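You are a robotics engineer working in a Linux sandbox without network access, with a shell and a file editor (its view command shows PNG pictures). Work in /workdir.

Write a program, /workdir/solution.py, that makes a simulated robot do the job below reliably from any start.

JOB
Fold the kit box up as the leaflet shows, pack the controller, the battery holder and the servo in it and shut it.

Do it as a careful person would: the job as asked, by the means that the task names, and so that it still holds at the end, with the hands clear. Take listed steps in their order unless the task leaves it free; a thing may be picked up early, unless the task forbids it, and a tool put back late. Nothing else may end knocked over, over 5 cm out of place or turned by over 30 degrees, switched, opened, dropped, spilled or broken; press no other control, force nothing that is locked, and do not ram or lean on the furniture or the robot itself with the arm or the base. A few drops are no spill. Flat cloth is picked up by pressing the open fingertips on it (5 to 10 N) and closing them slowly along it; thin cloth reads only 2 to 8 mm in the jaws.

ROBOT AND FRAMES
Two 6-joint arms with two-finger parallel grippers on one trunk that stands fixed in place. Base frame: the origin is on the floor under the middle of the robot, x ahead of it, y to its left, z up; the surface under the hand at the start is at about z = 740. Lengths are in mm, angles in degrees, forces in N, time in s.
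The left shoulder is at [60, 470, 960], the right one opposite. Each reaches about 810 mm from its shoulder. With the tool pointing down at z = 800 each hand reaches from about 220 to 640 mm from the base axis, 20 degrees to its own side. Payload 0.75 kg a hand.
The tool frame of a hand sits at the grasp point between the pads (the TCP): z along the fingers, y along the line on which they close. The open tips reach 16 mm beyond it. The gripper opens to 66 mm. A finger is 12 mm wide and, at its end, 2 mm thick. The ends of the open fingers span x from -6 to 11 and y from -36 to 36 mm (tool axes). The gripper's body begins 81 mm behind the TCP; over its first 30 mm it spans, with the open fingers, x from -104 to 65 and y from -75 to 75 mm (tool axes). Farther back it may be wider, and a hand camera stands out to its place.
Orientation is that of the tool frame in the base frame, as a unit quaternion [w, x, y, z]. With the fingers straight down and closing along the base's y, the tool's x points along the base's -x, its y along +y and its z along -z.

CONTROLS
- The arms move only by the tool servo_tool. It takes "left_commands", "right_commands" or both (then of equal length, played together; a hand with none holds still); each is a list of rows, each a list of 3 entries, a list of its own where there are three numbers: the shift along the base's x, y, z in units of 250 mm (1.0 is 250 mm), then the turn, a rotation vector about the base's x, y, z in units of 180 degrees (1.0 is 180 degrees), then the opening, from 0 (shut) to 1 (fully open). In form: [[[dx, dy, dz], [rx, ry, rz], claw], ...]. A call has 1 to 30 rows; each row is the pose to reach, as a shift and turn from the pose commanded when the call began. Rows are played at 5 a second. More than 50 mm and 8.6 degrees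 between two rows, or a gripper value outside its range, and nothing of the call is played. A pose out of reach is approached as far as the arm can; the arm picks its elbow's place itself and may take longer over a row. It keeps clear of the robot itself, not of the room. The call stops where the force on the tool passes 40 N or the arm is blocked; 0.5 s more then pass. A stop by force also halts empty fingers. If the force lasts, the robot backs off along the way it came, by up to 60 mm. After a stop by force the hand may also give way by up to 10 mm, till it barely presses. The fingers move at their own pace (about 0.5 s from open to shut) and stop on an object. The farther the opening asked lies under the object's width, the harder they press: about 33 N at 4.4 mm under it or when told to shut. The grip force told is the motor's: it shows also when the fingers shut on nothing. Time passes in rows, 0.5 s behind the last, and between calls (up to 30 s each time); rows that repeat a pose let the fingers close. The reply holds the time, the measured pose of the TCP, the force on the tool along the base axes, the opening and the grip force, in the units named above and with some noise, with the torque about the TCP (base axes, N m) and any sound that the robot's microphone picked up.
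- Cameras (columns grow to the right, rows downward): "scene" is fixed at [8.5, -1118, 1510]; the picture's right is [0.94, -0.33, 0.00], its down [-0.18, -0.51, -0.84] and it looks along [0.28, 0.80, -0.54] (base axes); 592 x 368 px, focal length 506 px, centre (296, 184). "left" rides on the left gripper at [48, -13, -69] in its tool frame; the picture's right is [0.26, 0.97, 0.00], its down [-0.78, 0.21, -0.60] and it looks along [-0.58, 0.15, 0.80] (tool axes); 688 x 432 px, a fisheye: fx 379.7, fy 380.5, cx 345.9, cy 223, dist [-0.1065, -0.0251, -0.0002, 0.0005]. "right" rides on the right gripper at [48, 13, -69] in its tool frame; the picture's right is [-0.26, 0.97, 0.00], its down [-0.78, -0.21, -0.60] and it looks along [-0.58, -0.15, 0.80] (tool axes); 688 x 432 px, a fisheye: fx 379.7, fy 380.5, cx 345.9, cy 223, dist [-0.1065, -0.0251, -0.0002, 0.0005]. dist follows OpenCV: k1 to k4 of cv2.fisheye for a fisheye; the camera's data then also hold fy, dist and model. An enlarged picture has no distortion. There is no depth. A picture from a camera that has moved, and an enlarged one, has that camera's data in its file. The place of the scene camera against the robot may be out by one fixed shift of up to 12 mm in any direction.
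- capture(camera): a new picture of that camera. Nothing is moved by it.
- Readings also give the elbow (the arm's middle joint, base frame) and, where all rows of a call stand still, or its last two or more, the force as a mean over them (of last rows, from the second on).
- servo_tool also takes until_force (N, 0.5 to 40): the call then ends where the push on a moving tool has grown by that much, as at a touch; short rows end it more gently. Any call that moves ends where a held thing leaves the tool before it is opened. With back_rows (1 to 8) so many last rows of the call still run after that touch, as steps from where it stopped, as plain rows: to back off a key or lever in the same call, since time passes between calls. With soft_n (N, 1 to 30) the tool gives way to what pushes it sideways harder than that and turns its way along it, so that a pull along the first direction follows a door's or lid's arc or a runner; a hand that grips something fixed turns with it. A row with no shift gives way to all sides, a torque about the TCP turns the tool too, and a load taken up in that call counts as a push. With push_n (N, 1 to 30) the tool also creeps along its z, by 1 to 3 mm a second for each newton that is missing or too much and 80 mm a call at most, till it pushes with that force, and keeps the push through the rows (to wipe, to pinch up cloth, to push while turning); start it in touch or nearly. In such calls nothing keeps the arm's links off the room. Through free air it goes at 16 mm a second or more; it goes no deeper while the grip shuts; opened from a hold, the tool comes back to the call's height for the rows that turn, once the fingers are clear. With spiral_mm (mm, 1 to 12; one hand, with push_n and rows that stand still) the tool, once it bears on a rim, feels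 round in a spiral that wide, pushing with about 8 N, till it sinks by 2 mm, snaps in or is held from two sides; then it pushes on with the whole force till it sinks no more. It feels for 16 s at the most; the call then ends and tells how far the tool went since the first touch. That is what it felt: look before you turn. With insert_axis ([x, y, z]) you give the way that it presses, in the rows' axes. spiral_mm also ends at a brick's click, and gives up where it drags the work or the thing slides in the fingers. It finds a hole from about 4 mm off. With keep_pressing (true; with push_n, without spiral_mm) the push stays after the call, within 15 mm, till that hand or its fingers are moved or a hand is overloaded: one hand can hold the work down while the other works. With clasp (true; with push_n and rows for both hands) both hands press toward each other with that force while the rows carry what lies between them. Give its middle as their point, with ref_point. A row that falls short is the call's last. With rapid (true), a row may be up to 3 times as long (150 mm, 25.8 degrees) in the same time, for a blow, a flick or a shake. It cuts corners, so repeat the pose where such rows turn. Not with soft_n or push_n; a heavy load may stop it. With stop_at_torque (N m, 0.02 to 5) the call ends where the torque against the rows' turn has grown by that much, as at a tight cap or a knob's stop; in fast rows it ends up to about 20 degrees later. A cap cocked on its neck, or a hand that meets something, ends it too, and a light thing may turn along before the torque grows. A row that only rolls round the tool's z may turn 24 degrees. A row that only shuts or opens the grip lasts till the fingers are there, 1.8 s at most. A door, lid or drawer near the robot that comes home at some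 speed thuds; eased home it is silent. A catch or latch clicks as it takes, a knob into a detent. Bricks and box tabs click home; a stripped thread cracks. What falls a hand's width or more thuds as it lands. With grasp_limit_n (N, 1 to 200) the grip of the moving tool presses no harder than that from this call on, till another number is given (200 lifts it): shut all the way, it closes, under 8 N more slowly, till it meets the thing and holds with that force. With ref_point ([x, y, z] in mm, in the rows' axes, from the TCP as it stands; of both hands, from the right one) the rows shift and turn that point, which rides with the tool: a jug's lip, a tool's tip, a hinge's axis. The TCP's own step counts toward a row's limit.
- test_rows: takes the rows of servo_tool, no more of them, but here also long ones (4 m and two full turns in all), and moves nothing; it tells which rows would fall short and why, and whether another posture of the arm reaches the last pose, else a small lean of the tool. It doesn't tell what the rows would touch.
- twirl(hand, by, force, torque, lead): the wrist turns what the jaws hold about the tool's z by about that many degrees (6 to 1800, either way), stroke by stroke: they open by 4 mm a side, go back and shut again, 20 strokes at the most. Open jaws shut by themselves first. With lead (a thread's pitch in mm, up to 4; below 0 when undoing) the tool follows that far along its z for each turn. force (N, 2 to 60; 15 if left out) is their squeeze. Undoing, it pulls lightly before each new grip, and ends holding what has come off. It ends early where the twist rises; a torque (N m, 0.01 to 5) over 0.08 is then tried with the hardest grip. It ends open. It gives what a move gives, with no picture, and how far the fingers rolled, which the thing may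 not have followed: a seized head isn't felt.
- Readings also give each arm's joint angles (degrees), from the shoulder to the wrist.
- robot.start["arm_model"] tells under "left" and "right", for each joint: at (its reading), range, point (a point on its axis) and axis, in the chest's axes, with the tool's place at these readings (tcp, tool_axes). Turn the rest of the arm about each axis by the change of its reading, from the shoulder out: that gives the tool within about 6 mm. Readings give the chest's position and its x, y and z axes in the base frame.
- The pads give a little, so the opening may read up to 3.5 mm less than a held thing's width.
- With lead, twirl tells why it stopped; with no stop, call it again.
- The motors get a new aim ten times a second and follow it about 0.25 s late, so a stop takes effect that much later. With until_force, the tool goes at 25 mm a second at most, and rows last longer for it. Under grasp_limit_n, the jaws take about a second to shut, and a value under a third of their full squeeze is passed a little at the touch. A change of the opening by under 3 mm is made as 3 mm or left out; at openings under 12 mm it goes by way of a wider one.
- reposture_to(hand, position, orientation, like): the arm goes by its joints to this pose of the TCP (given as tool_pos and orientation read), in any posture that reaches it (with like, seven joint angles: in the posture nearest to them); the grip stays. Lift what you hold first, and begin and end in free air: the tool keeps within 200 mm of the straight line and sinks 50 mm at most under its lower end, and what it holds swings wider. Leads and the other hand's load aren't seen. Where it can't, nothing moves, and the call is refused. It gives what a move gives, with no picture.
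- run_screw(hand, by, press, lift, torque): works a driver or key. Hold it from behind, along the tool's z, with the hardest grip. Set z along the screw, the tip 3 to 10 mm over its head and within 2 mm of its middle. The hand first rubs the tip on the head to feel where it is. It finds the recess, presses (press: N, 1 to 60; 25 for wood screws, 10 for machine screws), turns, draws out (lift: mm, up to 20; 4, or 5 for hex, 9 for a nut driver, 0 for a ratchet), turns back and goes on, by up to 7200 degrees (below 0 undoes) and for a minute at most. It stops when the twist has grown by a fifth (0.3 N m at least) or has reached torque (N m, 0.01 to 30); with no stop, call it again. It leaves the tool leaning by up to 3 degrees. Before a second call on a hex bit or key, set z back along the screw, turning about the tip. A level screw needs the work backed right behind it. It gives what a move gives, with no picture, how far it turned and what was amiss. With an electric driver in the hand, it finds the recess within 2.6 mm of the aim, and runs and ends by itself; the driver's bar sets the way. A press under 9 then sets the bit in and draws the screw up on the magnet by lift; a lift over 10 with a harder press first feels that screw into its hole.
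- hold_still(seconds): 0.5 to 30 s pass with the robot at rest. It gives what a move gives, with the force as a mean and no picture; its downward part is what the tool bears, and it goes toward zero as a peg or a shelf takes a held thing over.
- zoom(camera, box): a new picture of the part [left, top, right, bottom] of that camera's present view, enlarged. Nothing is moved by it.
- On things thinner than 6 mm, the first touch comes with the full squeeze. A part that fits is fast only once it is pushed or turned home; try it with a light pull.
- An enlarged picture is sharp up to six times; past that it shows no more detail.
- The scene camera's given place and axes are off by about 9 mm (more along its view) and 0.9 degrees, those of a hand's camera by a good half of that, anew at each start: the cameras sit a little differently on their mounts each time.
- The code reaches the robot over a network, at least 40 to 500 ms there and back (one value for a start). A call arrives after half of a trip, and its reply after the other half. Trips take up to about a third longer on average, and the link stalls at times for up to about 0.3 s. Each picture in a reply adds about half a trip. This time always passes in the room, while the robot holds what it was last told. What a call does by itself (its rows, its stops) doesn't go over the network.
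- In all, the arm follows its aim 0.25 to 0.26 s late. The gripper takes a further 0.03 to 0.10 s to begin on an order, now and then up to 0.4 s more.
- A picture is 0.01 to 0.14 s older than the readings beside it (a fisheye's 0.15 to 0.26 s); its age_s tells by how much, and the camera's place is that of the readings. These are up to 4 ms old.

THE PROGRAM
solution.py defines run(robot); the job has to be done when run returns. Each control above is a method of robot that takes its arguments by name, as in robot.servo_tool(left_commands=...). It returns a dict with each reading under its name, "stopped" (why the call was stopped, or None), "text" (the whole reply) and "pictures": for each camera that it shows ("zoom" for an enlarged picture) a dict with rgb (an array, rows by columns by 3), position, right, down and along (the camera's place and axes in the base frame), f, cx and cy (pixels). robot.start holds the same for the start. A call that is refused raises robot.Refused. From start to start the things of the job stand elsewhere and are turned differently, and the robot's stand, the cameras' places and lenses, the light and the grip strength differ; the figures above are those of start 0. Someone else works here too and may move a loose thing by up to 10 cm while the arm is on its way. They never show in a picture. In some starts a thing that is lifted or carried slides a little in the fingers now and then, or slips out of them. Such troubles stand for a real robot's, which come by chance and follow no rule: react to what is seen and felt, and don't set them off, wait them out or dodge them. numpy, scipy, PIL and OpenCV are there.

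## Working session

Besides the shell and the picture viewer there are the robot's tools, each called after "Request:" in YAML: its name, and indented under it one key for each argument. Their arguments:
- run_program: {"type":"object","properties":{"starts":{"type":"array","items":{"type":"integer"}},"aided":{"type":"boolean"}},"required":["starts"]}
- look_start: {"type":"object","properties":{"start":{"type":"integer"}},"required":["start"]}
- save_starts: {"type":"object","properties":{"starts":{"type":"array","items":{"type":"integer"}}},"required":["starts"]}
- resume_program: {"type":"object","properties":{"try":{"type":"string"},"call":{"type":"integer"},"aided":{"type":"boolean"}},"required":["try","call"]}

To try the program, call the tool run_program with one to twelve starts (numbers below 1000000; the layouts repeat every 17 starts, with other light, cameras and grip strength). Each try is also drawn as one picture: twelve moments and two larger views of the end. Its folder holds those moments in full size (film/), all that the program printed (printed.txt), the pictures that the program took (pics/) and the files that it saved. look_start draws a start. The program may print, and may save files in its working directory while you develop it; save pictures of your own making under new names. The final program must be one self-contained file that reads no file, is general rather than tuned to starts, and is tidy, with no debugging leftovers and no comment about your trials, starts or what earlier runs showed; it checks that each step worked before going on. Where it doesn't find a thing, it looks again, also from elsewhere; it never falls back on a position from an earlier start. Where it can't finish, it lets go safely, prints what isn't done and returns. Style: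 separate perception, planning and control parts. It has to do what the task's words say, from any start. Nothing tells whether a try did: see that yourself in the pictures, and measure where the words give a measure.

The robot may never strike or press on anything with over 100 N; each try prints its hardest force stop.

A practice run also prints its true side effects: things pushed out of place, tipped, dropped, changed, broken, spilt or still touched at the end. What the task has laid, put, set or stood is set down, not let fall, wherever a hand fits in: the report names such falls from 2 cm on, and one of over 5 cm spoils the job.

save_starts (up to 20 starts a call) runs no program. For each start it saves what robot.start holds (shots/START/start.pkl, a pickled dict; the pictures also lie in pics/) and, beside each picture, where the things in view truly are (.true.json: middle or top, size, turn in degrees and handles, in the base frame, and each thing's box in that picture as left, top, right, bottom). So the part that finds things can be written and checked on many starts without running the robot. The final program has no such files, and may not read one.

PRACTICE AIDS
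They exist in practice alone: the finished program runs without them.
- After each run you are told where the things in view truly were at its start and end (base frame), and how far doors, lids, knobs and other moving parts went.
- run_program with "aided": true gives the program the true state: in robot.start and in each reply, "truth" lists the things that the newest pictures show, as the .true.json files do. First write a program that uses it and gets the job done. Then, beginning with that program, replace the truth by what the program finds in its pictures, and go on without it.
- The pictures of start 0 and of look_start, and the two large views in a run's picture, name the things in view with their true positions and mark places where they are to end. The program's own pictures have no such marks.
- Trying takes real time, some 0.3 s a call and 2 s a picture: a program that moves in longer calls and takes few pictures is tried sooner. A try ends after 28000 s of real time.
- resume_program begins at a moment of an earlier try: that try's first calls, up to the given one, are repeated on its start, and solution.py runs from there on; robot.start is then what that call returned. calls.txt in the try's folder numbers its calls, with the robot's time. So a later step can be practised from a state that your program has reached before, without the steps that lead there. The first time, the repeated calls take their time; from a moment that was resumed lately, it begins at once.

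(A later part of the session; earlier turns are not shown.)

```bash
cd /workdir && cat src/d_planning.py src/e_job.py
```

```text
# ----------------------------------------------------------------------------------------
# Planning: paths of the hands, in the box frame unless said otherwise
# ----------------------------------------------------------------------------------------

ALONG_U, ALONG_V = np.eye(3)[:2]
NO_PUSH = np.zeros(3)


def attitude(yaw, lean_u=0.0, lean_v=0.0):
    """A hand that points down and leans towards +u and +v. At yaw 0 it closes along v and its
    camera looks towards +u."""
    pitch, roll, _ = np.array([lean_u, lean_v, 0.0]) @ about_z(yaw)
    return about_z(yaw) @ about_x(-roll) @ about_y(pitch) @ DOWN


def tip(point, R, opening, speed=BRISK, finger=None, push=NO_PUSH):
    """A waypoint with the fingertips' lowest corner at the height of a point and their middle over
    it; with finger, a direction, only the fingertip on that side counts."""
    sides = [-1, 1] if finger is None else [np.sign(R[:, 1] @ finger)]
    middle = R @ [0, np.mean(sides) * opening / 2, 0]
    lowest = min(R[2] @ [x, s * (opening / 2 + y), 0] for s in sides for x in (-4.8, 5.0) for y in (0, 2.35))
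    return Waypoint(Pose(np.subtract(point, [middle[0], middle[1], lowest]), R), opening, speed, np.asarray(push, float))


def placed(frame, path):
    """A path given in a frame, in that frame's parent."""
    return [point._replace(pose=frame @ point.pose, push=frame.R @ point.push) for point in path]


def lifted(point, by, speed=BRISK):
    return Waypoint(point.pose.shifted(by * UP), point.opening, speed)


def dwell(point, seconds):
    return [point] * round(seconds * ROWS_PER_SECOND)


def transit(arm, target, height):
    """In the base frame: up to a height over the table, across and down to the target. The hand
    turns as it would by its joints, which keeps them within their ranges."""
    start, end = (pose.shifted(UP * max(0, TABLE_Z + height - pose.p[2])) for pose in (arm.goal, target.pose))
    first, last = arm.calibration.joints(start), arm.calibration.joints(end)
    count = 1 + int(np.abs(last - first).max() / 35)
    across = [Pose(start.p + part * (end.p - start.p), arm.calibration.hand(first + part * (last - first)).R)
              for part in np.arange(1, count + 1) / count]
    path = [Waypoint(start, arm.opening, FAST)] * int(start.p[2] > arm.goal.p[2])
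    return path + [Waypoint(pose, target.opening, FAST) for pose in across + [target.pose] * int(end.p[2] > target.pose.p[2])]


def carry(grip, start, end):
    """In the base frame: the path of a hand that holds the box by a grip from one place to another."""
    count = 1 + int(abs(end[2] - start[2]) / 8)
    return [placed(on_table(start + part * (end - start)), [grip])[0] for part in np.arange(count + 1) / count]


def strain(arm, path, other):
    """How ill a path in the base frame suits an arm: by its reach, its wrist's ranges, and nearness to
    the platform and to the other hand, which stands at a waypoint."""
    others = cKDTree(other.pose.apply(hand_hull(other.opening)))
    excess = []
    for point in path[::-max(1, len(path) // 4)] + path[:1]:
        q, hull = inverse(arm.side, point.pose), point.pose.apply(hand_hull(point.opening))
        reach = np.linalg.norm(point.pose.apply(-WRIST_TO_TIP) - shoulder(arm.side))
        platform = np.maximum(hull[:, 0] - PLATFORM_EDGE, hull[:, 2] - PLATFORM_TOP).min()
        excess.append([(reach - 490) / 22, (30 - q[4]) / 6, (q[4] - 108) / 4, (abs(q[5]) - 150) / 3,
                       (26 - platform) / 7, (45 - others.query(hull)[0].min()) / 10])
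    return (np.maximum(0, np.max(excess, axis=0)) ** 2).sum() + abs(q[5] - arm.q[5]) / 200


def leaning(yaws, leans_u=(0,), leans_v=(0,)):
    """Choices (yaw, lean_u, lean_v) with a cost that grows away from the first of each lean."""
    return [((yaw, u, v), ((u - leans_u[0]) / 20) ** 2 + ((v - leans_v[0]) / 20) ** 2)
            for yaw in yaws for u in leans_u for v in leans_v]


def press(point, R, force=9.0):
    """Shut fingers come down on a point and stay pressing."""
    down = tip(point, R, 0, SLOW, push=-force * UP)
    return [lifted(down, 10, FAST), lifted(down, 1, SLOW), down]


SLIT_V, SLIT_U, EAR_WIDTH = -99.0, 94.7, 44.5


def slit_pinch(s, yaw, roll, lean):
    """One fingertip slides over the back wall into the slit beside the back ear while the other
    closes in on the ear's outer edge."""
    down = tip((s * 89, SLIT_V, 0), attitude(yaw, s * roll, lean), 62, SLOW, -s * ALONG_U, -4.5 * UP)
    return [lifted(down, 10), lifted(down, 2, SLOW), down] + [
        down._replace(opening=opening, push=down.push - (62 - opening) / 8 * UP)
        for opening in (58.5, 55, 51.5, 51.5, 48, 48, 48, 44.5, 44.5, 44.5, 44.5, 41, 41, 41)]


def pinched_side(s, yaw, lean, angle, push=0.0, opening=41):
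    """The hand that pinches the back ear, with the side at an angle."""
    return tip((s * SLIT_U, SLIT_V, angle / 22), attitude(yaw, -s * angle, lean), max(opening, EAR_WIDTH), 1.5 * BRISK,
               -s * ALONG_U, -push * UP)._replace(opening=opening)


def start_side(s, yaw, lean):
    """Tips the pinched side up so that it keeps an angle. The finger leaves the slit upright, or it would jam."""
    loose = pinched_side(s, yaw, lean, 0, opening=58)
    return [pinched_side(s, yaw, lean, angle, push=2) for angle in (0, 24, 48, 20)] + [loose, lifted(loose, 40)]


def swing(crease, outward, radius, angles, R, force=2.0, opening=FULL_OPENING):
    """The outer finger's inner face pushes a panel round its crease through the angles."""
    return [tip(crease + radius * (cos(a) * outward + sin(a) * UP), R, opening, BRISK, outward,
                force * np.interp(a, [120, 155], [1, 3.5]) * (cos(a) * UP - sin(a) * outward)) for a in angles]


def fold_over(crease, outward, length, top, R):
    """From above a panel that has been started: down past its edge, under it and round to an angle."""
    beside = [tip(crease + (length + 6) * outward + height * UP, R, FULL_OPENING, finger=outward) for height in (35, 3)]
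    return beside + swing(crease, outward, length - 8, np.linspace(12, top, 10), R)


def swing_ear(s, end, top, yaw, lean_u, lean_v):
    """The fingers straddle the ear at one end (1 front, -1 back) of an upright side, turn with it to an angle
    and go back. They push low down and sink all the way, which keeps the side upright."""
    def at(angle, height):
        along = np.array([-s * sin(angle), end * cos(angle), 0])
        turned = np.interp(angle, [-50, 95], [-20, 95])
        R = attitude(yaw + s * end * turned, lean_u, lean_v)
        return tip([s * HALF_WIDTH, end * EAR_CREASE, height] + 47 * along, R, 46, 1.5 * BRISK,
                   [s * cos(turned), end * sin(turned), 0])

    there = [at(angle, np.interp(angle, [30, top], [19, 12])) for angle in np.linspace(-50, top, 11)]
    back = [at(angle, np.interp(angle, [95, top], [8, 12])) for angle in np.linspace(top, 95, 4)]
    clear = back[-1]._replace(pose=back[-1].pose.shifted([0, 16 * end, 0]))
    return [lifted(there[0], 45)] + there, back[1:] + [clear, lifted(clear, 62, FAST)._replace(opening=FULL_OPENING)]


def tip_tray(side_angle, top, R):
    """A hand takes the near side and tips the tray up about the back crease and part of the way back."""
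    grip = tip((-HALF_WIDTH - 34 * cos(side_angle), 55, 34), about_y(side_angle - 90) @ R, 30, SLOW)
    crease = PANELS["back"].crease
    arc = [Waypoint(Pose(crease + about_x(angle) @ (grip.pose.p - crease), grip.pose.R), 0, BRISK,
                    about_x(angle + 15) @ UP * angle / 16)
           for angle in (0, *np.linspace(0, top, 6), top, top, *np.linspace(top, 12, 5))]
    loose = arc[-1]._replace(opening=30)
    return [lifted(grip, 35), grip] + dwell(arc[0], 0.6) + arc + dwell(loose, 0.6) + [lifted(loose, 40)]


def roll_point(front, rolled, radius):
    """A point on the inner wall's outside, with the front wall at one angle and the rest rolled over it by another."""
    top = min(0.67 * rolled, 90)
    frames = panel_frames({**dict.fromkeys(HINGES, 0), "front": front, "top": top, "inner": rolled - top})
    return frames["inner"].apply([0, INNER_CREASE + radius, 0])


def raise_front(yaw, lean_u):
    """The outer finger goes under the inner wall's end, stands the front wall up and comes back."""
    def at(front, rolled, radius):
        return tip(roll_point(front, rolled, radius), attitude(yaw, lean_u, 35), FULL_OPENING, BRISK, ALONG_V)

    beside = at(2, 0, 64)
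    under = [lifted(beside, 60), beside, at(3, 0, 38)]
    there = [at(front, 4 + front / 8, np.interp(front, [4, 55], [38, 32])) for front in np.linspace(12, 86, 7)]
    return under, there + there[-2:-5:-1]


def roll_in(front, rolled, yaw, lean_u):
    """The inner finger takes the inner wall round and down while the outer one comes up behind the front wall."""
    def at(front, rolled, clear=0.0):
        point = roll_point(front, rolled, 34) + clear * ALONG_V
        lean = np.interp(front + rolled, [90, 150, 200, 260], [35, 18, 14, 0])
        behind = HALF_DEPTH + np.interp(rolled, [100, 130], [26, 1])
        opening = np.interp(rolled, [20, 90], [45, FULL_OPENING]) if rolled < 100 else (behind - point[1]) / cos(lean)
        push = np.interp(rolled, [15, 40, 100, 170], [0, 6, 5, 0])
        return tip(point, attitude(yaw, lean_u, lean), min(opening, FULL_OPENING), SLOW, -ALONG_V, -push * UP)

    slack = 17 * max(0.0, sin(79 - front - rolled))
    start = at(front, rolled, slack + 14)
    rise = [at(front + part * (86 - front), rolled + part * 14, slack * (1 - part))._replace(speed=BRISK)
            for part in np.linspace(0, 1, 5)]
    return [lifted(start, 30), start] + rise + [at(87, angle) for angle in np.linspace(rolled + 28, 180, 14)]


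WALL_V, WALL_THICKNESS = 83.0, 8.4


def hold_front(R):
    """The fingers come down on both faces of the double front wall and shut."""
    grip = tip((0, WALL_V, 25), R, 36)
    return [lifted(grip, 42), grip] + dwell(grip._replace(opening=0), 0.8)


def let_go(grip, opening, height=45):
    loose = grip._replace(opening=opening, push=NO_PUSH)
    return dwell(loose, 0.4) + [lifted(loose, height)]


PACKING = {"controller": (0, -41, 0), "battery holder": (-35, 27, 0), "servo": (42, 27, 0)}
GRIP_CHOICES = [((yaw, pitch, roll), (pitch / 25) ** 2 + (roll / 6) ** 2)
                for yaw in (0, 180) for pitch in (0, 12, -12, 24, -24, 35, -35) for roll in (0, 7, -7, 14, -14, 20, -20)]


def part_grip(yaw, pitch, roll):
    """In a part's frame: the open hand round it."""
    return tip((0, 0, 6 - abs(roll) / 5), attitude(yaw, pitch, roll), FULL_OPENING, SLOW)


def view_of(grip):
    """From where the camera shows all that is to be gripped."""
    return Waypoint(grip.pose @ Pose([15, 0, -75]), FULL_OPENING, FAST)


def on_tab(tab, R, angle, roll, opening, speed=BRISK, clear=0.0):
    """On the flat lid: the outer finger bears on the edge of a tab, 21 mm up from its tip."""
    panel, axis = PANELS[tab], fold_axis(tab)
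    edge = panel.crease - 18 * abs(panel.outward[0]) * ALONG_V + turn(angle * axis) @ panel.outward * WING
    point = edge + turn(roll * axis) @ (-21 * UP - (2 + opening / 2) * panel.outward) + clear * panel.outward
    return Waypoint(Pose(point, turn(roll * axis) @ R), opening, speed)


def catch_tab(tab, R):
    """With the lid off the table: the outer finger slants under the tab's edge, and the jaws shut while it
    follows the edge upwards."""
    at = partial(on_tab, tab, R)
    beside = at(0, -28, 60, clear=20)
    return [lifted(beside, 90), beside, at(0, -28, 42, SLOW, -3), at(0, -28, 38, SLOW, -3), at(15, -26, 24, CREEP, -3),
            at(33, -24, 14, SLOW, -2), at(63, -22, 0, SLOW), at(63, -22, 0)]


def roll_tab(tab, top, R):
    """The pinched tab is taken over to an angle; then back, and let go."""
    def pinched(angle):
        return on_tab(tab, R, angle, angle - 85, 0, 1.5 * BRISK)

    loose = pinched(0.6 * top)._replace(opening=40)
    return ([pinched(angle) for angle in np.linspace(85, top, 4)],
            [pinched(0.8 * top), pinched(0.6 * top), loose, loose, lifted(loose, 60)._replace(opening=FULL_OPENING)])


def crease_wing(wing, R):
    """With the lid on the table and a wing pinched and rolled over: the jaws open and the outer fingertip
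    presses the wing flat. Then the hand lets it come up."""
    panel, axis = PANELS[wing], fold_axis(wing)

    def at(angle, radius, roll, opening, force, speed=BRISK):
        point = panel.crease - 18 * ALONG_V + turn(angle * axis) @ (radius * panel.outward - CARD / 2 * UP)
        return tip(point, turn(roll * axis) @ R, opening, speed, panel.outward, -force * UP)

    back = [at(150, 27, -8, 55, 1), at(120, 27, -8, 55, 0), at(75, 27, -8, FULL_OPENING, 0)]
    return ([at(132, 22, 35, 20, 2, SLOW), at(136, 23, 10, 35, 5), at(150, 26, -8, 50, 8), at(174, 28, -8, 50, 13, SLOW)],
            back + [lifted(back[-1], 55)])


def tilted(grip, angle):
    """The hand that holds the front wall, with the tray tilted about its front edge."""
    pivot = PANELS["floor"].crease
    return grip._replace(pose=Pose(pivot + about_x(-angle) @ (grip.pose.p - pivot), about_x(-angle) @ grip.pose.R))


def behind_lid(back, lid, opening, floor=0.0, clear=0.0, speed=2 * BRISK, push=NO_PUSH):
    """The rear fingertip on the outside of the lid, near the flap, with the hinges at these angles."""
    frame = panel_frames({**dict.fromkeys(HINGES, 0), "floor": floor, "back": back, "lid": lid})["lid"]
    return tip(frame.apply([0, -LID_CREASE - 135, -clear]), attitude(0, -8, -35), opening, speed, -ALONG_V, push)


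def shoehorn():
    """Shut fingers slant over the front wall into the box, so that the flap slides in along them."""
    down = tip((0, 72, 48), attitude(0, 0, 42), 0, SLOW, push=-5 * UP)
    return [lifted(down, 15), lifted(down, 2, SLOW), down]


# ----------------------------------------------------------------------------------------
# Job
# ----------------------------------------------------------------------------------------

class Job:
    def __init__(self, robot):
        self.robot = robot
        self.calibrations = {name: Calibration(name, robot.start) for name in SIDES}
        self.motion = Motion(robot, self.calibrations)
        self.arms = self.motion.arms
        self.tracker = Tracker(self.calibrations)

    def picture(self, camera):
        return Picture(camera, self.robot.capture(camera=camera)["pictures"][camera])

    def look(self, *cameras):
        return any([self.tracker.update(self.picture(camera)) for camera in cameras])

    def do(self, frame=None, squeeze=200, **paths):
        self.motion.play({name: placed(frame or self.tracker.box, path) for name, path in paths.items()}, grasp_limit_n=squeeze)

    def go(self, height=70, frame=None, **targets):
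        self.motion.play({name: transit(self.arms[name], placed(frame or self.tracker.box, [target])[0], height)
                          for name, target in targets.items()}, free=True)

    def jostled(self):
        self.tracker.moved(self.tracker.place, 4)

    def survey(self):
        first = {name: Picture(name, data) for name, data in self.robot.start["pictures"].items()}
        for name in SIDES:
            self.calibrations[name].seat_camera(first[name])
        place = locate_box(first["scene"], first["scene"].told, self.tracker.angles, (360, -100), np.arange(-180, 180, 6))
        self.tracker.moved(place, 30)
        y = place[1]
        left = max(y + 170, 20)
        for views in ((((300, left - 20, 150), (-45, 0, 0)), ((300, y - 160, 150), (45, 0, 0))),
                      (((420, left + 30, 120), (-115, 5, 20)), ((440, y - 180, 120), (120, 10, -15))),
                      (((360, left, 110), (-90, 0, 10)), ((360, y - 130, 110), (80, 0, -5)))):
            self.go(0, on_table((0, 0, 0)), **{name: tip(point, attitude(*lean), FULL_OPENING) for name, (point, lean) in zip(SIDES, views)})
            self.look(*SIDES)

    def choose(self, hand, plan, choices, other=None):
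        """The choice whose path, plan(*choice), suits the hand best."""
        idle = self.arms[OTHER[hand]]
        other = other or Waypoint(idle.goal, idle.opening, FAST)
        return min(choices, key=lambda choice: choice[1] + strain(
            self.arms[hand], placed(self.tracker.box, plan(*choice[0])), other))[0]

    def best_path(self, hand, plan, choices):
        """The path plan(attitude) that suits the hand best."""
        return plan(attitude(*self.choose(hand, lambda *lean: plan(attitude(*lean)), choices)))

    def pinch_ear(self, s, yaw, lean):
        aside = tip((0, 150, 70), attitude(75, -8, 25), FULL_OPENING)
        for roll in (1.5, 0.3, 2.7, -0.9):
            pinch = slit_pinch(s, yaw, roll, lean)
            self.go(right=lifted(pinch[0], 30), left=aside)
            self.look("right")
            try:
                self.do(right=pinch)
            except Stopped:
                pass
            if abs(self.arms["right"].width - EAR_WIDTH) < 0.6:
                return
            self.do(right=[lifted(pinch[2], 0), lifted(pinch[2], 0), pinch[0]])
            self.jostled()
        raise Failed("no pinch")

    def start_side(self, s):
        name, station = NAMES[s], np.array([400.0, -55, -4])
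        aside = tip((0, 150, 70), attitude(75, -8, 25), FULL_OPENING)
        here, there, right = self.tracker.box, on_table(station), self.arms["right"]

        def cost(choice):
            (yaw, roll, lean), own = choice
            return (own + strain(right, placed(here, slit_pinch(s, yaw, roll, lean)[2:3]), placed(here, [aside])[0])
                    + strain(right, placed(there, start_side(s, yaw, lean)), placed(there, [aside])[0]))

        yaw, roll, lean = min(leaning((90, -90), (1.3,), (0, -10, -20)), key=cost)[0]
        self.pinch_ear(s, yaw, lean)
        if np.abs(self.tracker.place - station).max() > 10:
            self.motion.play({"right": carry(lifted(pinched_side(s, yaw, lean, 0), 5), self.tracker.place, station)})
            self.tracker.moved(station, 6)
        self.do(right=start_side(s, yaw, lean))
        self.tracker.folded(name + " side", 14, 7)
        self.tracker.folded(name + " back ear", 0, 3)
        self.jostled()
        self.look("right")

    def raise_side(self, s):
        name = NAMES[s]
        hold = press((0, 70, CARD), attitude(75, -8, 25), 11)
        crease, outward = np.array([s * HALF_WIDTH, -50, 2]), s * ALONG_U
        self.go(left=hold[0])
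        path = self.best_path("right", lambda R: fold_over(crease, outward, WALL, 155, R),
                              leaning((90, -90), (15 * s, 10 * s, 5 * s), (0, -10, -20, -30)))
        self.go(0, right=path[0])
        self.do(left=hold)
        self.look("right")
        self.do(right=path)
        self.robot.hold_still(seconds=8)
        log(self.robot.true())
        back = swing(crease, outward, 43, np.linspace(130, 76, 4), path[0].pose.R, 0)
        self.do(right=back + [lifted(back[-1], 25)])
        self.tracker.folded(name + " side", 75, 25)
        for end in ("front", "back"):
            self.tracker.folded(f"{name} {end} ear", -22, 10)
        self.jostled()
        self.look("right")

    def far_start(self):
        self.start_side(1)

    def near_start(self):
        self.start_side(-1)

    def far_side(self):
        self.raise_side(1)

    def near_side(self):
        self.raise_side(-1)

    def fold_ear(self, hand, s, end):
        ear = f"{NAMES[s]} {'front' if end > 0 else 'back'} ear"
        plan = partial(swing_ear, s, end, 141 if end > 0 else 147)
        there, back = plan(*self.choose(hand, lambda *lean: plan(*lean)[0], leaning((-90, 90), (-10 * s,), (20 * end, 30 * end))))
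        self.go(**{hand: there[0]})
        self.do(**{hand: there})
        self.robot.hold_still(seconds=6)
        log(self.robot.true())
        self.do(**{hand: back})
        self.tracker.folded(ear, 75, 25)
        self.tracker.folded(f"{NAMES[s]} side", 89, 3)
        self.jostled()
        self.look(hand)

    def back_ears(self):
        hold = press((0, 115, CARD), attitude(75, -8, 20))
        self.go(20, left=hold[0])
        self.do(left=hold)
        for s in (-1, 1):
            self.fold_ear("right", s, -1)

    def front_ears(self):
        hold = press((0, -115, CARD), attitude(-75, 0, -10))
        self.go(right=hold[0], left=tip((-60, 140, 70), attitude(75), 0))
        self.do(right=hold)
        for s in (-1, 1):
            self.fold_ear("left", s, 1)

    STEPS = ["survey", "far_start", "near_start", "near_side", "far_side", "back_ears", "front_ears"]
```

```bash
cd /workdir && cat src/b_perception.py src/b_things.py src/b_tracking.py
```

```text
# ----------------------------------------------------------------------------------------
# Perception: pictures and calibration
# ----------------------------------------------------------------------------------------

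CELL = 4.0
TABLE_CELLS = np.stack(np.meshgrid(np.arange(60, 860, CELL), np.arange(-760, 760, CELL), [TABLE_Z], indexing="ij"),
                       axis=-1)[:, :, 0]


class Picture:
    """A picture with its lens and the camera pose that came with it."""

    def __init__(self, camera, data):
        self.camera = camera
        self.smooth = cv2.GaussianBlur(np.asarray(data["rgb"], np.float32), (0, 0), 0.7)
        axes = np.stack([data["right"], data["down"], data["along"]], axis=1)
        self.told = Pose(data["position"], Rotation.from_matrix(axes).as_matrix())
        self.focal = np.array([data["f"], data.get("fy", data["f"])])
        self.fisheye = data.get("dist") if data.get("model") == "fisheye" else None
        self.centre = np.array([data["cx"], data["cy"]]) - (0.5 if self.fisheye is None else 0.0)

    def project(self, points):
        """Pixels of points in the camera's frame."""
        if self.fisheye is None:
            return self.centre + self.focal * points[..., :2] / np.maximum(points[..., 2:], 1.0)
        radius = np.hypot(points[..., :1], points[..., 1:2]) + 1e-9
        return self.centre + self.focal * points[..., :2] * self.bent(np.arctan2(radius, points[..., 2:])) / radius

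    def bent(self, angle):
        return angle * np.polyval([*self.fisheye[::-1], 1.0], np.minimum(angle, 1.3) ** 2)

    def on_level(self, camera, pixels, height):
        """Where the rays of a hand camera's pixels meet the level at a height over the table."""
        flat, angles = (pixels - self.centre) / self.focal, np.linspace(0, 1.3, 200)
        angle = np.interp(np.linalg.norm(flat, axis=1), self.bent(angles), angles)[:, None]
        rays = np.hstack([unit(flat) * np.sin(angle), np.cos(angle)]) @ camera.R.T
        return (camera.p + rays * (TABLE_Z + height - camera.p[2]) / np.minimum(rays[:, 2:], -0.05))[:, :2]

    def profiles(self, pixels, normals, reach):
        """Colours along the normals through the pixels, every half pixel."""
        steps = np.arange(-reach, reach + 0.1, 0.5)
        at = (pixels[:, None] + steps[None, :, None] * normals[:, None]).astype(np.float32)
        return steps, cv2.remap(self.smooth, at[..., 0], at[..., 1], cv2.INTER_LINEAR, borderValue=(np.nan,) * 3)

    def dark_masses(self):
        """Where the robot's own black limbs show."""
        return grown(shrunk(self.smooth.max(-1) < 70, 6), 6)


def top_view(picture, camera):
    """The picture laid out on the table's cells."""
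    at = picture.project(camera.local(TABLE_CELLS)).astype(np.float32)
    return cv2.remap(picture.smooth, at[..., 0], at[..., 1], cv2.INTER_LINEAR)


def grown(mask, radius):
    return cv2.dilate(np.uint8(mask), cv2.getStructuringElement(cv2.MORPH_ELLIPSE, (2 * radius + 1,) * 2)) > 0


def shrunk(mask, radius):
    return ~grown(~mask, radius)


def edge_normals(project, points, along, outside):
    """Pixels of edge points and the edges' normals there, towards the outside points."""
    pixels = project(points)
    tangent = unit(project(points + along) - pixels)
    normals = np.stack([tangent[:, 1], -tangent[:, 0]], axis=1)
    return pixels, normals * np.where(((project(outside) - pixels) * normals).sum(1) < 0, -1, 1)[:, None]


def strongest_step(picture, pixels, normals, reach, strength):
    """Along each normal the place where strength(inside, just inside, just outside, outside)
    of the colours peaks, and that peak."""
    steps, colours = picture.profiles(pixels, normals, reach + 4)
    score = np.nan_to_num(strength(colours[:, :-16], colours[:, 6:-10], colours[:, 10:-6], colours[:, 16:]))
    best, row = score.argmax(1).clip(1, score.shape[1] - 2), np.arange(len(score))
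    before, peak, after = score[row, best - 1], score[row, best], score[row, best + 1]
    fine = np.clip(0.25 * (before - after) / (before - 2 * peak + after - 1e-6), -0.25, 0.25)
    return pixels + normals * (steps[best + 8] + fine)[:, None], peak * (peak >= before) * (peak >= after)


def value_at(mask, pixels):
    """A mask's values at the pixels; False outside of it."""
    cell = np.rint(pixels + 1).clip(0, np.array(mask.shape[::-1]) + 1).astype(int)
    return np.pad(mask, 1)[cell[..., 1], cell[..., 0]]


def brightness(rgb):
    return rgb @ np.float32([0.4, 0.5, 0.1])


def is_table(rgb):
    red, green, blue = np.moveaxis(np.float32(rgb), -1, 0)
    return (red > 1.3 * green) & (red > 1.3 * blue) & (red > 45) & (green < 2.1 * blue)


def is_pale(rgb):
    rgb = np.float32(rgb)
    return (rgb.min(-1) > 0.62 * rgb.max(-1)) & (rgb[..., 1] > 85)


class Calibration:
    """How one arm and its camera differ from what the robot tells."""

    SPREAD = np.r_[1.2, 0.8, 0.8, 2.5, 2.5, 2.0, [2.0] * 3, 0.4, 0.4, 0.4, 0.4, [0.6] * 3, [0.25] * 3]

    def __init__(self, name, start):
        self.side = SIDES[name]
        self.told_mount = read_pose(start, name).inverse() @ Picture(name, start["pictures"][name]).told
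        self.mount = self.told_mount
        self.errors = np.zeros(len(self.SPREAD))

    def hand(self, q, errors=None):
        """True hand pose for the motors' angles. The errors are the joints' zeros, the shift
        and tilt of the arm's foot, the bending of two links and the camera's seat."""
        e = self.errors if errors is None else errors
        bending = np.array([0, e[11] * (q[1] - 35) / 30, e[12] * (q[2] - 75) / 30, 0, 0, 0])
        foot = Pose(shoulder(self.side))
        return foot.nudged(np.r_[e[6:11], 0]) @ foot.inverse() @ forward(self.side, q + e[:6] + bending)

    def joints(self, pose):
        """The motors' angles for a true hand pose."""
        ideal = inverse(self.side, pose)
        q = ideal - self.errors[:6]
        for _ in range(2):
            q = q + wrap(ideal - inverse(self.side, self.hand(q)))
        return q

    def joints_at(self, picture):
        return inverse(self.side, picture.told @ self.told_mount.inverse())

    def camera(self, q, errors=None):
        e = self.errors if errors is None else errors
        return self.hand(q, e) @ Pose().nudged(e[13:]) @ self.mount

    def camera_of(self, picture):
        return self.camera(self.joints_at(picture))

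    def seat_camera(self, picture):
        """Find how the camera sits from the outline of the fully open fingers."""
        points, along, within = finger_outline(FULL_OPENING)
        twist, weights = np.zeros(6), 0.3 / np.array([4, 4, 6, 0.5, 0.5, 0.5])

        def seen(twist, at=points):
            return picture.project(self.told_mount.nudged(twist).local(at))

        def off_finger(inside, near, far, _):
            return brightness(far - near) * (brightness(inside) < 65)

        for reach in (40, 25, 12, 6, 3):
            pixels, normals = edge_normals(lambda at: seen(twist, at), points, along, within)
            found, peak = strongest_step(picture, pixels, -normals, reach, off_finger)
            fit = least_squares(lambda t: np.r_[((seen(t) - found) * normals).sum(1)[peak > 15], t * weights],
                                twist, loss="soft_l1", f_scale=reach / 10)
            twist = fit.x
        if (np.abs(fit.fun[:-6]) < 0.8).sum() < 0.75 * len(points):
            return False
        self.mount = self.told_mount.nudged(twist)
        return True


# ----------------------------------------------------------------------------------------
# Perception: the three parts, each found by a coloured rectangle on its top
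# ----------------------------------------------------------------------------------------

def blue_top(rgb):
    blue = (rgb[..., 2] > 1.4 * rgb[..., 0]) & (rgb[..., 2] > rgb[..., 0] + 25)
    return [blue & (rgb[..., 2] > 0.62 * cv2.dilate(rgb[..., 2] * blue, np.ones((41, 41))))]


def green_cells(rgb):
    return [shrunk(grown(rgb[..., 1] > 1.2 * np.maximum(rgb[..., 0], rgb[..., 2]) + 8, 8), 8)]


def red_label(rgb):
    """Red with white print on it, at several levels: only a narrow dark rim parts it from the table."""
    lit = np.where(rgb[..., 0] > 1.1 * rgb[..., 1], rgb[..., 0] - 0.4 * rgb[..., 1], 0)
    return [lit > level for level in (140, 120, 103, 88, 75, 63, 52)]


Part = namedtuple("Part", "masks level size width")
PARTS = {"controller": Part(blue_top, 20, (72, 47), 50),
         "battery holder": Part(green_cells, 16, (69, 36), 40),
         "servo": Part(red_label, 20, (21, 33), 40)}


def find_part(picture, camera, part):
    """The part's place (x, y, yaw), if its whole mark shows; it is gripped across that yaw."""
    best = (1.0, None)
    for mask in part.masks(picture.smooth):
        contours, nesting = cv2.findContours(np.uint8(mask), cv2.RETR_CCOMP, cv2.CHAIN_APPROX_NONE)
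        for k, contour in enumerate(contours):
            if len(contour) < 40 or nesting[0, k, 3] >= 0:
                continue
            outline = np.float32(picture.on_level(camera, contour[:, 0], part.level))
            centre, size, yaw = cv2.minAreaRect(outline)
            tolerance = 2.0 + np.linalg.norm([*centre, TABLE_Z] - camera.p) / 100
            for sides, turned in ((size, yaw), (size[::-1], yaw + 90)):
                misfit = np.abs(np.subtract(sides, part.size)).max() / tolerance
                if misfit < best[0] and cv2.contourArea(outline) > 0.8 * np.prod(size):
                    best = (misfit, np.array([*centre, wrap(turned, 180)]))
                    find_part.sides=sides
    return best[1]


# ----------------------------------------------------------------------------------------
# Perception: the box, found by fitting the rims of its panels to the edges of the card
# ----------------------------------------------------------------------------------------

class CardEdges:
    """The places in a picture where pale card ends in a brown cut or against the table."""

    TURN_WEIGHT = 25.0

    def __init__(self, picture):
        blue = picture.smooth[..., 2]
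        rows, columns = np.nonzero(cv2.Canny(blue.astype(np.uint8), 40, 60, L2gradient=True))
        slope = np.gradient(cv2.GaussianBlur(blue, (0, 0), 1.0))
        normals = -unit(np.stack([slope[1][rows, columns], slope[0][rows, columns]], axis=1))

        def off_card(inside, near, far, outside):
            def warm(colour):
                ratio = (colour + 1) / (inside + 1)
                return (ratio[..., 2] < 0.75) & (ratio[..., 0] > 1.2 * ratio[..., 2])
            return (near - far)[..., 2] * is_pale(inside) * (warm(far) | warm(outside))

        pixels, peak = strongest_step(picture, np.stack([columns, rows], axis=1), normals, 1.5, off_card)
        keep = (peak > 18) & ~value_at(grown(picture.dark_masses(), 4), pixels)
        self.pixels, self.normals = pixels[keep], normals[keep]
        self.tree = cKDTree(np.hstack([self.pixels, self.TURN_WEIGHT * self.normals]))

    def nearest(self, pixels, normals):
        """For each pixel the nearest like edge: how far along the normal, and how far in all."""
        if not len(self.pixels):
            return np.zeros(len(pixels)), np.full(len(pixels), np.inf)
        index = self.tree.query(np.hstack([pixels, self.TURN_WEIGHT * normals]))[1]
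        step = self.pixels[index] - pixels
        across = (step * normals).sum(1)
        beside = np.maximum(np.linalg.norm(step - across[:, None] * normals, axis=1) - 4, 0)
        alike = (self.normals[index] * normals).sum(1) > 0.85
        return across, np.where(alike, np.hypot(across, beside), np.inf)


class Rims:
    """Points along the outlines of all panels, and which of them a camera can make out."""

    CORNER = np.array([-160, -360])

    def __init__(self):
        self.map = np.full((580, 320), -1, np.int32)
        loops = [(k, panel.outline) for k, panel in enumerate(PANELS.values())]
        for k, outline in loops:
            cv2.fillPoly(self.map, [np.rint(outline[:, :2] - self.CORNER).astype(np.int32)], k)
        loops += [(0, slot) for slot in SLOTS]
        for slot in SLOTS:
            cv2.fillPoly(self.map, [np.rint(slot[:, :2] - self.CORNER).astype(np.int32)], -1)
        samples = [(k, a + unit(b - a) * step, unit(b - a))
                   for k, outline in loops for a, b in zip(outline, np.roll(outline, -1, axis=0))
                   for length in [np.linalg.norm(b - a)] if length > 10
                   for step in np.linspace(4, length - 4, int(length / 5))]
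        self.panel, self.points, self.along = map(np.array, zip(*samples))
        self.outward = np.cross(self.along, UP)
        self.cut = self.panel_at(self.points + 1.6 * self.outward) < 0
        self.moved_by = np.array([[hinge in chain_of(name) for hinge in HINGES] for name in PANELS])[self.panel]

    def panel_at(self, points):
        cell = np.rint(points[:, :2] - self.CORNER).clip(0, np.array(self.map.shape[::-1]) - 1).astype(int)
        return self.map[cell[:, 1], cell[:, 0]]

    def first_card(self, frames, eye, points):
        """How far beyond each point the ray from the eye first meets a panel."""
        distance = np.linalg.norm(points - eye, axis=1)
        nearest = np.full(len(points), np.inf)
        for k, frame in enumerate(frames.values()):
            origin, rays = frame.local(eye), (points - eye) @ frame.R / distance[:, None]
            length = (CARD / 2 - origin[2]) / (rays[:, 2] + 1e-9)
            hit = (length > 0) & (self.panel_at(origin + length[:, None] * rays) == k)
            nearest = np.where(hit, np.minimum(nearest, length), nearest)
        return nearest - distance

    def seen_from(self, eye, frames):
        """Indices, places, directions along and out of the rim points that show from the eye."""
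        R = np.array([frame.R for frame in frames.values()])[self.panel]
        points, along, outward = (np.einsum("nij,nj->ni", R, v) for v in (self.points, self.along, self.outward))
        points += np.array([frame.p for frame in frames.values()])[self.panel]
        back = unit(eye - points)
        facing = (back * R[:, :, 2]).sum(1)
        points += (R[:, :, 2] * np.sign(facing)[:, None] + 0.6 * outward * ~self.cut[:, None]) * CARD / 2
        before_table = np.isinf(self.first_card(frames, eye, points + 2.5 * outward))
        shows_cut = self.cut & ((back * outward).sum(1) > 0.25)
        index = np.nonzero((self.first_card(frames, eye, points) > -1) & (np.abs(facing) > 0.06)
                           & (before_table | shows_cut))[0]
        return index, points[index], along[index], outward[index]


RIMS = Rims()
Sighting = namedtuple("Sighting", "camera angles information support count")


class BoxFit:
    """Fits the camera's pose in the box frame and the hinge angles to one picture."""

    def __init__(self, picture):
        self.picture, self.edges = picture, CardEdges(picture)
        open_view = is_pale(picture.smooth) | is_table(picture.smooth)
        self.clear = cv2.blur(open_view.astype(np.float32), (21, 21), borderType=cv2.BORDER_CONSTANT) > 0.55

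    def match(self, camera, angles):
        """The rim points in clear view, with their distances to the picture's edges."""
        index, points, along, outward = RIMS.seen_from(camera.p, panel_frames(angles))
        pixels, normals = edge_normals(lambda at: self.picture.project(camera.local(at)), points, along, points + outward)
        keep = value_at(self.clear, pixels)
        return index[keep], points[keep], pixels[keep], normals[keep], *self.edges.nearest(pixels[keep], normals[keep])

    def agreement(self, camera, angles, tolerance, hinge=None):
        """Rim points that lie on an edge, less half of those that do not."""
        index, *_, distance = self.match(camera, angles)
        if hinge:
            distance = distance[RIMS.moved_by[index, HINGES.index(hinge)]]
        return (1.5 * np.exp(-(distance / tolerance) ** 2) - 0.5).sum()

    def refine(self, camera, angles, prior, scales):
        """Robust Gauss-Newton steps; the prior is (camera, angles, information matrix). At the
        finest scale only those panels count of whose rim a good part is found."""
        for scale in scales:
            index, points, pixels, normals, across, distance = self.match(camera, angles)
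            slope = np.stack([((self.picture.project(camera.local(points + step)) - pixels) * normals).sum(1)
                              for step in 0.1 * np.eye(3)], axis=1) * 10
            pivots, axes = hinge_lines(panel_frames(angles))
            swing = (np.cross(axes, points[:, None] - pivots) * slope[:, None]).sum(2) * RIMS.moved_by[index]
            J = np.hstack([-slope, -np.radians(np.cross(points - camera.p, slope)), np.radians(swing)])
            noise = 1.0 + (1.0 + 2.0 * ~RIMS.cut[index]) * np.linalg.norm(slope, axis=1) * 0.5
            weight = 1 / (1 + (distance / scale) ** 2) ** 2 / (noise**2 + scale**2 / 4)
            on_edge, panel = distance < 1.0 + 1.2 * np.linalg.norm(slope, axis=1), RIMS.panel[index]
            if scale <= 2:
                weight *= (np.bincount(panel, on_edge - 0.4) > 1.5)[panel]
            information = J.T @ (J * weight[:, None])
            astray = np.r_[prior[0].twist_to(camera), [angles[name] - prior[1][name] for name in HINGES]]
            step = np.linalg.solve(information + prior[2], J.T @ (weight * across) - prior[2] @ astray)
            camera, angles = camera.nudged(step[:6]), {name: angles[name] + by for name, by in zip(HINGES, step[6:])}
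        return Sighting(camera, angles, information, on_edge.sum() / max(len(index), 1), int(on_edge.sum()))

    def sight(self, camera, angles, covariance):
        """The best fit near a guess with the given covariance."""
        prior = (camera, angles, np.linalg.inv(covariance))
        rough = self.refine(camera, angles, prior, (30, 20, 12, 8))
        camera, angles = rough.camera, rough.angles
        for name, doubt in zip(HINGES, np.sqrt(np.diag(covariance)[6:])):
            if doubt > 4:
                tried = [angles[name], *(prior[1][name] + np.arange(-2.5 * doubt, 2.5 * doubt, 3.0))]
                angles[name] = max(tried, key=lambda angle: self.agreement(camera, {**angles, name: angle}, 5, name)
                                   - ((angle - prior[1][name]) / doubt) ** 2)
        return self.refine(camera, angles, prior, (8, 5, 3, 2.5, 2))


def locate_box(picture, camera, angles, near, yaws):
    """The box's rough place: where its outline best matches the picture laid out on the table."""
    view = top_view(picture, camera)
    pale, table = np.float32(is_pale(view)), np.float32(is_table(view))
    frames, half, best = panel_frames(angles), 100, (-np.inf, None)
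    for yaw in yaws:
        box, inside = on_table([*near[:2], yaw]), np.zeros((2 * half + 1,) * 2, np.uint8)
        for name, panel in PANELS.items():
            rays = box.apply(frames[name].apply(panel.outline)) - camera.p
            shadow = camera.p + rays * (TABLE_Z - camera.p[2]) / np.minimum(rays[:, 2:], -20)
            cv2.fillPoly(inside, [np.rint((shadow - box.p)[:, 1::-1] / CELL + half).astype(np.int32)], 1)
        around = grown(inside, 4) & (inside == 0)
        score = sum(cv2.filter2D(evidence, -1, np.float32(mask), borderType=cv2.BORDER_CONSTANT)
                    for evidence, mask in ((0.3 * pale - table, inside), (table - pale, around)))
        cell = np.unravel_index(score.argmax(), score.shape)
        if score[cell] > best[0]:
            best = (score[cell], np.array([*TABLE_CELLS[cell][:2], yaw]))
    return best[1]


class Tracker:
    """A Kalman filter over both arms' calibrations, the box's place and its hinge angles."""

    SCATTER = np.diag([1.0] * 3 + [0.25] * 3 + [0.2] * len(HINGES)) ** 2

    def __init__(self, calibrations):
        self.calibrations = calibrations
        own, size = 3 + len(HINGES), len(Calibration.SPREAD)
        self.parts = {name: slice(own + k * size, own + (k + 1) * size) for k, name in enumerate(SIDES)}
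        self.x = np.zeros(own + 2 * size)
        self.P = np.diag(np.r_[np.full(own, 0.2), Calibration.SPREAD, Calibration.SPREAD] ** 2)

    @property
    def place(self):
        return self.x[:3].copy()

    @property
    def box(self):
        return on_table(self.x[:3])

    @property
    def angles(self):
        return dict(zip(HINGES, self.x[3:]))

    def doubt(self, hinge):
        return np.sqrt(np.diag(self.P)[3 + HINGES.index(hinge)])

    def assume(self, index, value, doubt):
        self.x[index], self.P[index], self.P[:, index] = value, 0, 0
        self.P[index, index] = doubt**2

    def moved(self, place, doubt):
        """The box is now within so many mm of the place."""
        for index, share in enumerate((1, 1, 0.35)):
            self.assume(index, place[index], doubt * share)

    def folded(self, hinge, angle, doubt):
        self.assume(3 + HINGES.index(hinge), angle, doubt)

    def expected(self, name, q, x):
        """The camera's pose in the box frame for a state, and the matrix of its and the angles' slopes."""
        def camera(state):
            return on_table(state[:3]).inverse() @ self.calibrations[name].camera(q, state[self.parts[name]])

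        pose, H = camera(x), np.eye(len(self.SCATTER), len(x), -3)
        for k in [0, 1, 2, *range(len(x))[self.parts[name]]]:
            H[:6, k] = pose.twist_to(camera(x + 0.01 * (np.arange(len(x)) == k))) * 100
        return pose, H

    def absorb(self, fit):
        """Update from a hand camera's picture, if the box shows in it about where it is expected."""
        name = fit.picture.camera
        q = self.calibrations[name].joints_at(fit.picture)
        camera, H = self.expected(name, q, self.x)
        self.sighting = sighting = fit.sight(camera, self.angles, H @ self.P @ H.T + self.SCATTER)
        if sighting.count < 35 or sighting.support < 0.65:
            return False
        x = self.x
        for _ in range(2):
            camera, H = self.expected(name, q, x)
            weight = np.linalg.inv(H @ self.P @ H.T + self.SCATTER)
            misfit = np.r_[camera.twist_to(sighting.camera), list(sighting.angles.values()) - x[3:3 + len(HINGES)]]
            x = self.x + self.P @ H.T @ weight @ (misfit + H @ (x - self.x))
        learnt = weight - weight @ np.linalg.inv(weight + sighting.information) @ weight
        self.x, self.P = x, self.P - self.P @ H.T @ learnt @ H @ self.P
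        self.P = (self.P + self.P.T) / 2
        for name, part in self.parts.items():
            self.calibrations[name].errors = x[part].copy()
        return True

    def update(self, picture):
        """Update from a hand camera's picture, searching all of it if the box has been moved."""
        fit = BoxFit(picture)
        if self.absorb(fit):
            return True
        before = self.x.copy(), self.P.copy()
        camera = self.calibrations[picture.camera].camera_of(picture)
        place = locate_box(picture, camera, self.angles, self.place, self.place[2] + np.arange(-42, 43, 6))
        self.moved(locate_box(picture, camera, self.angles, place, place[2] + np.arange(-6, 7, 2)), 15)
        if self.absorb(fit):
            return True
        self.x, self.P = before
        return False
```

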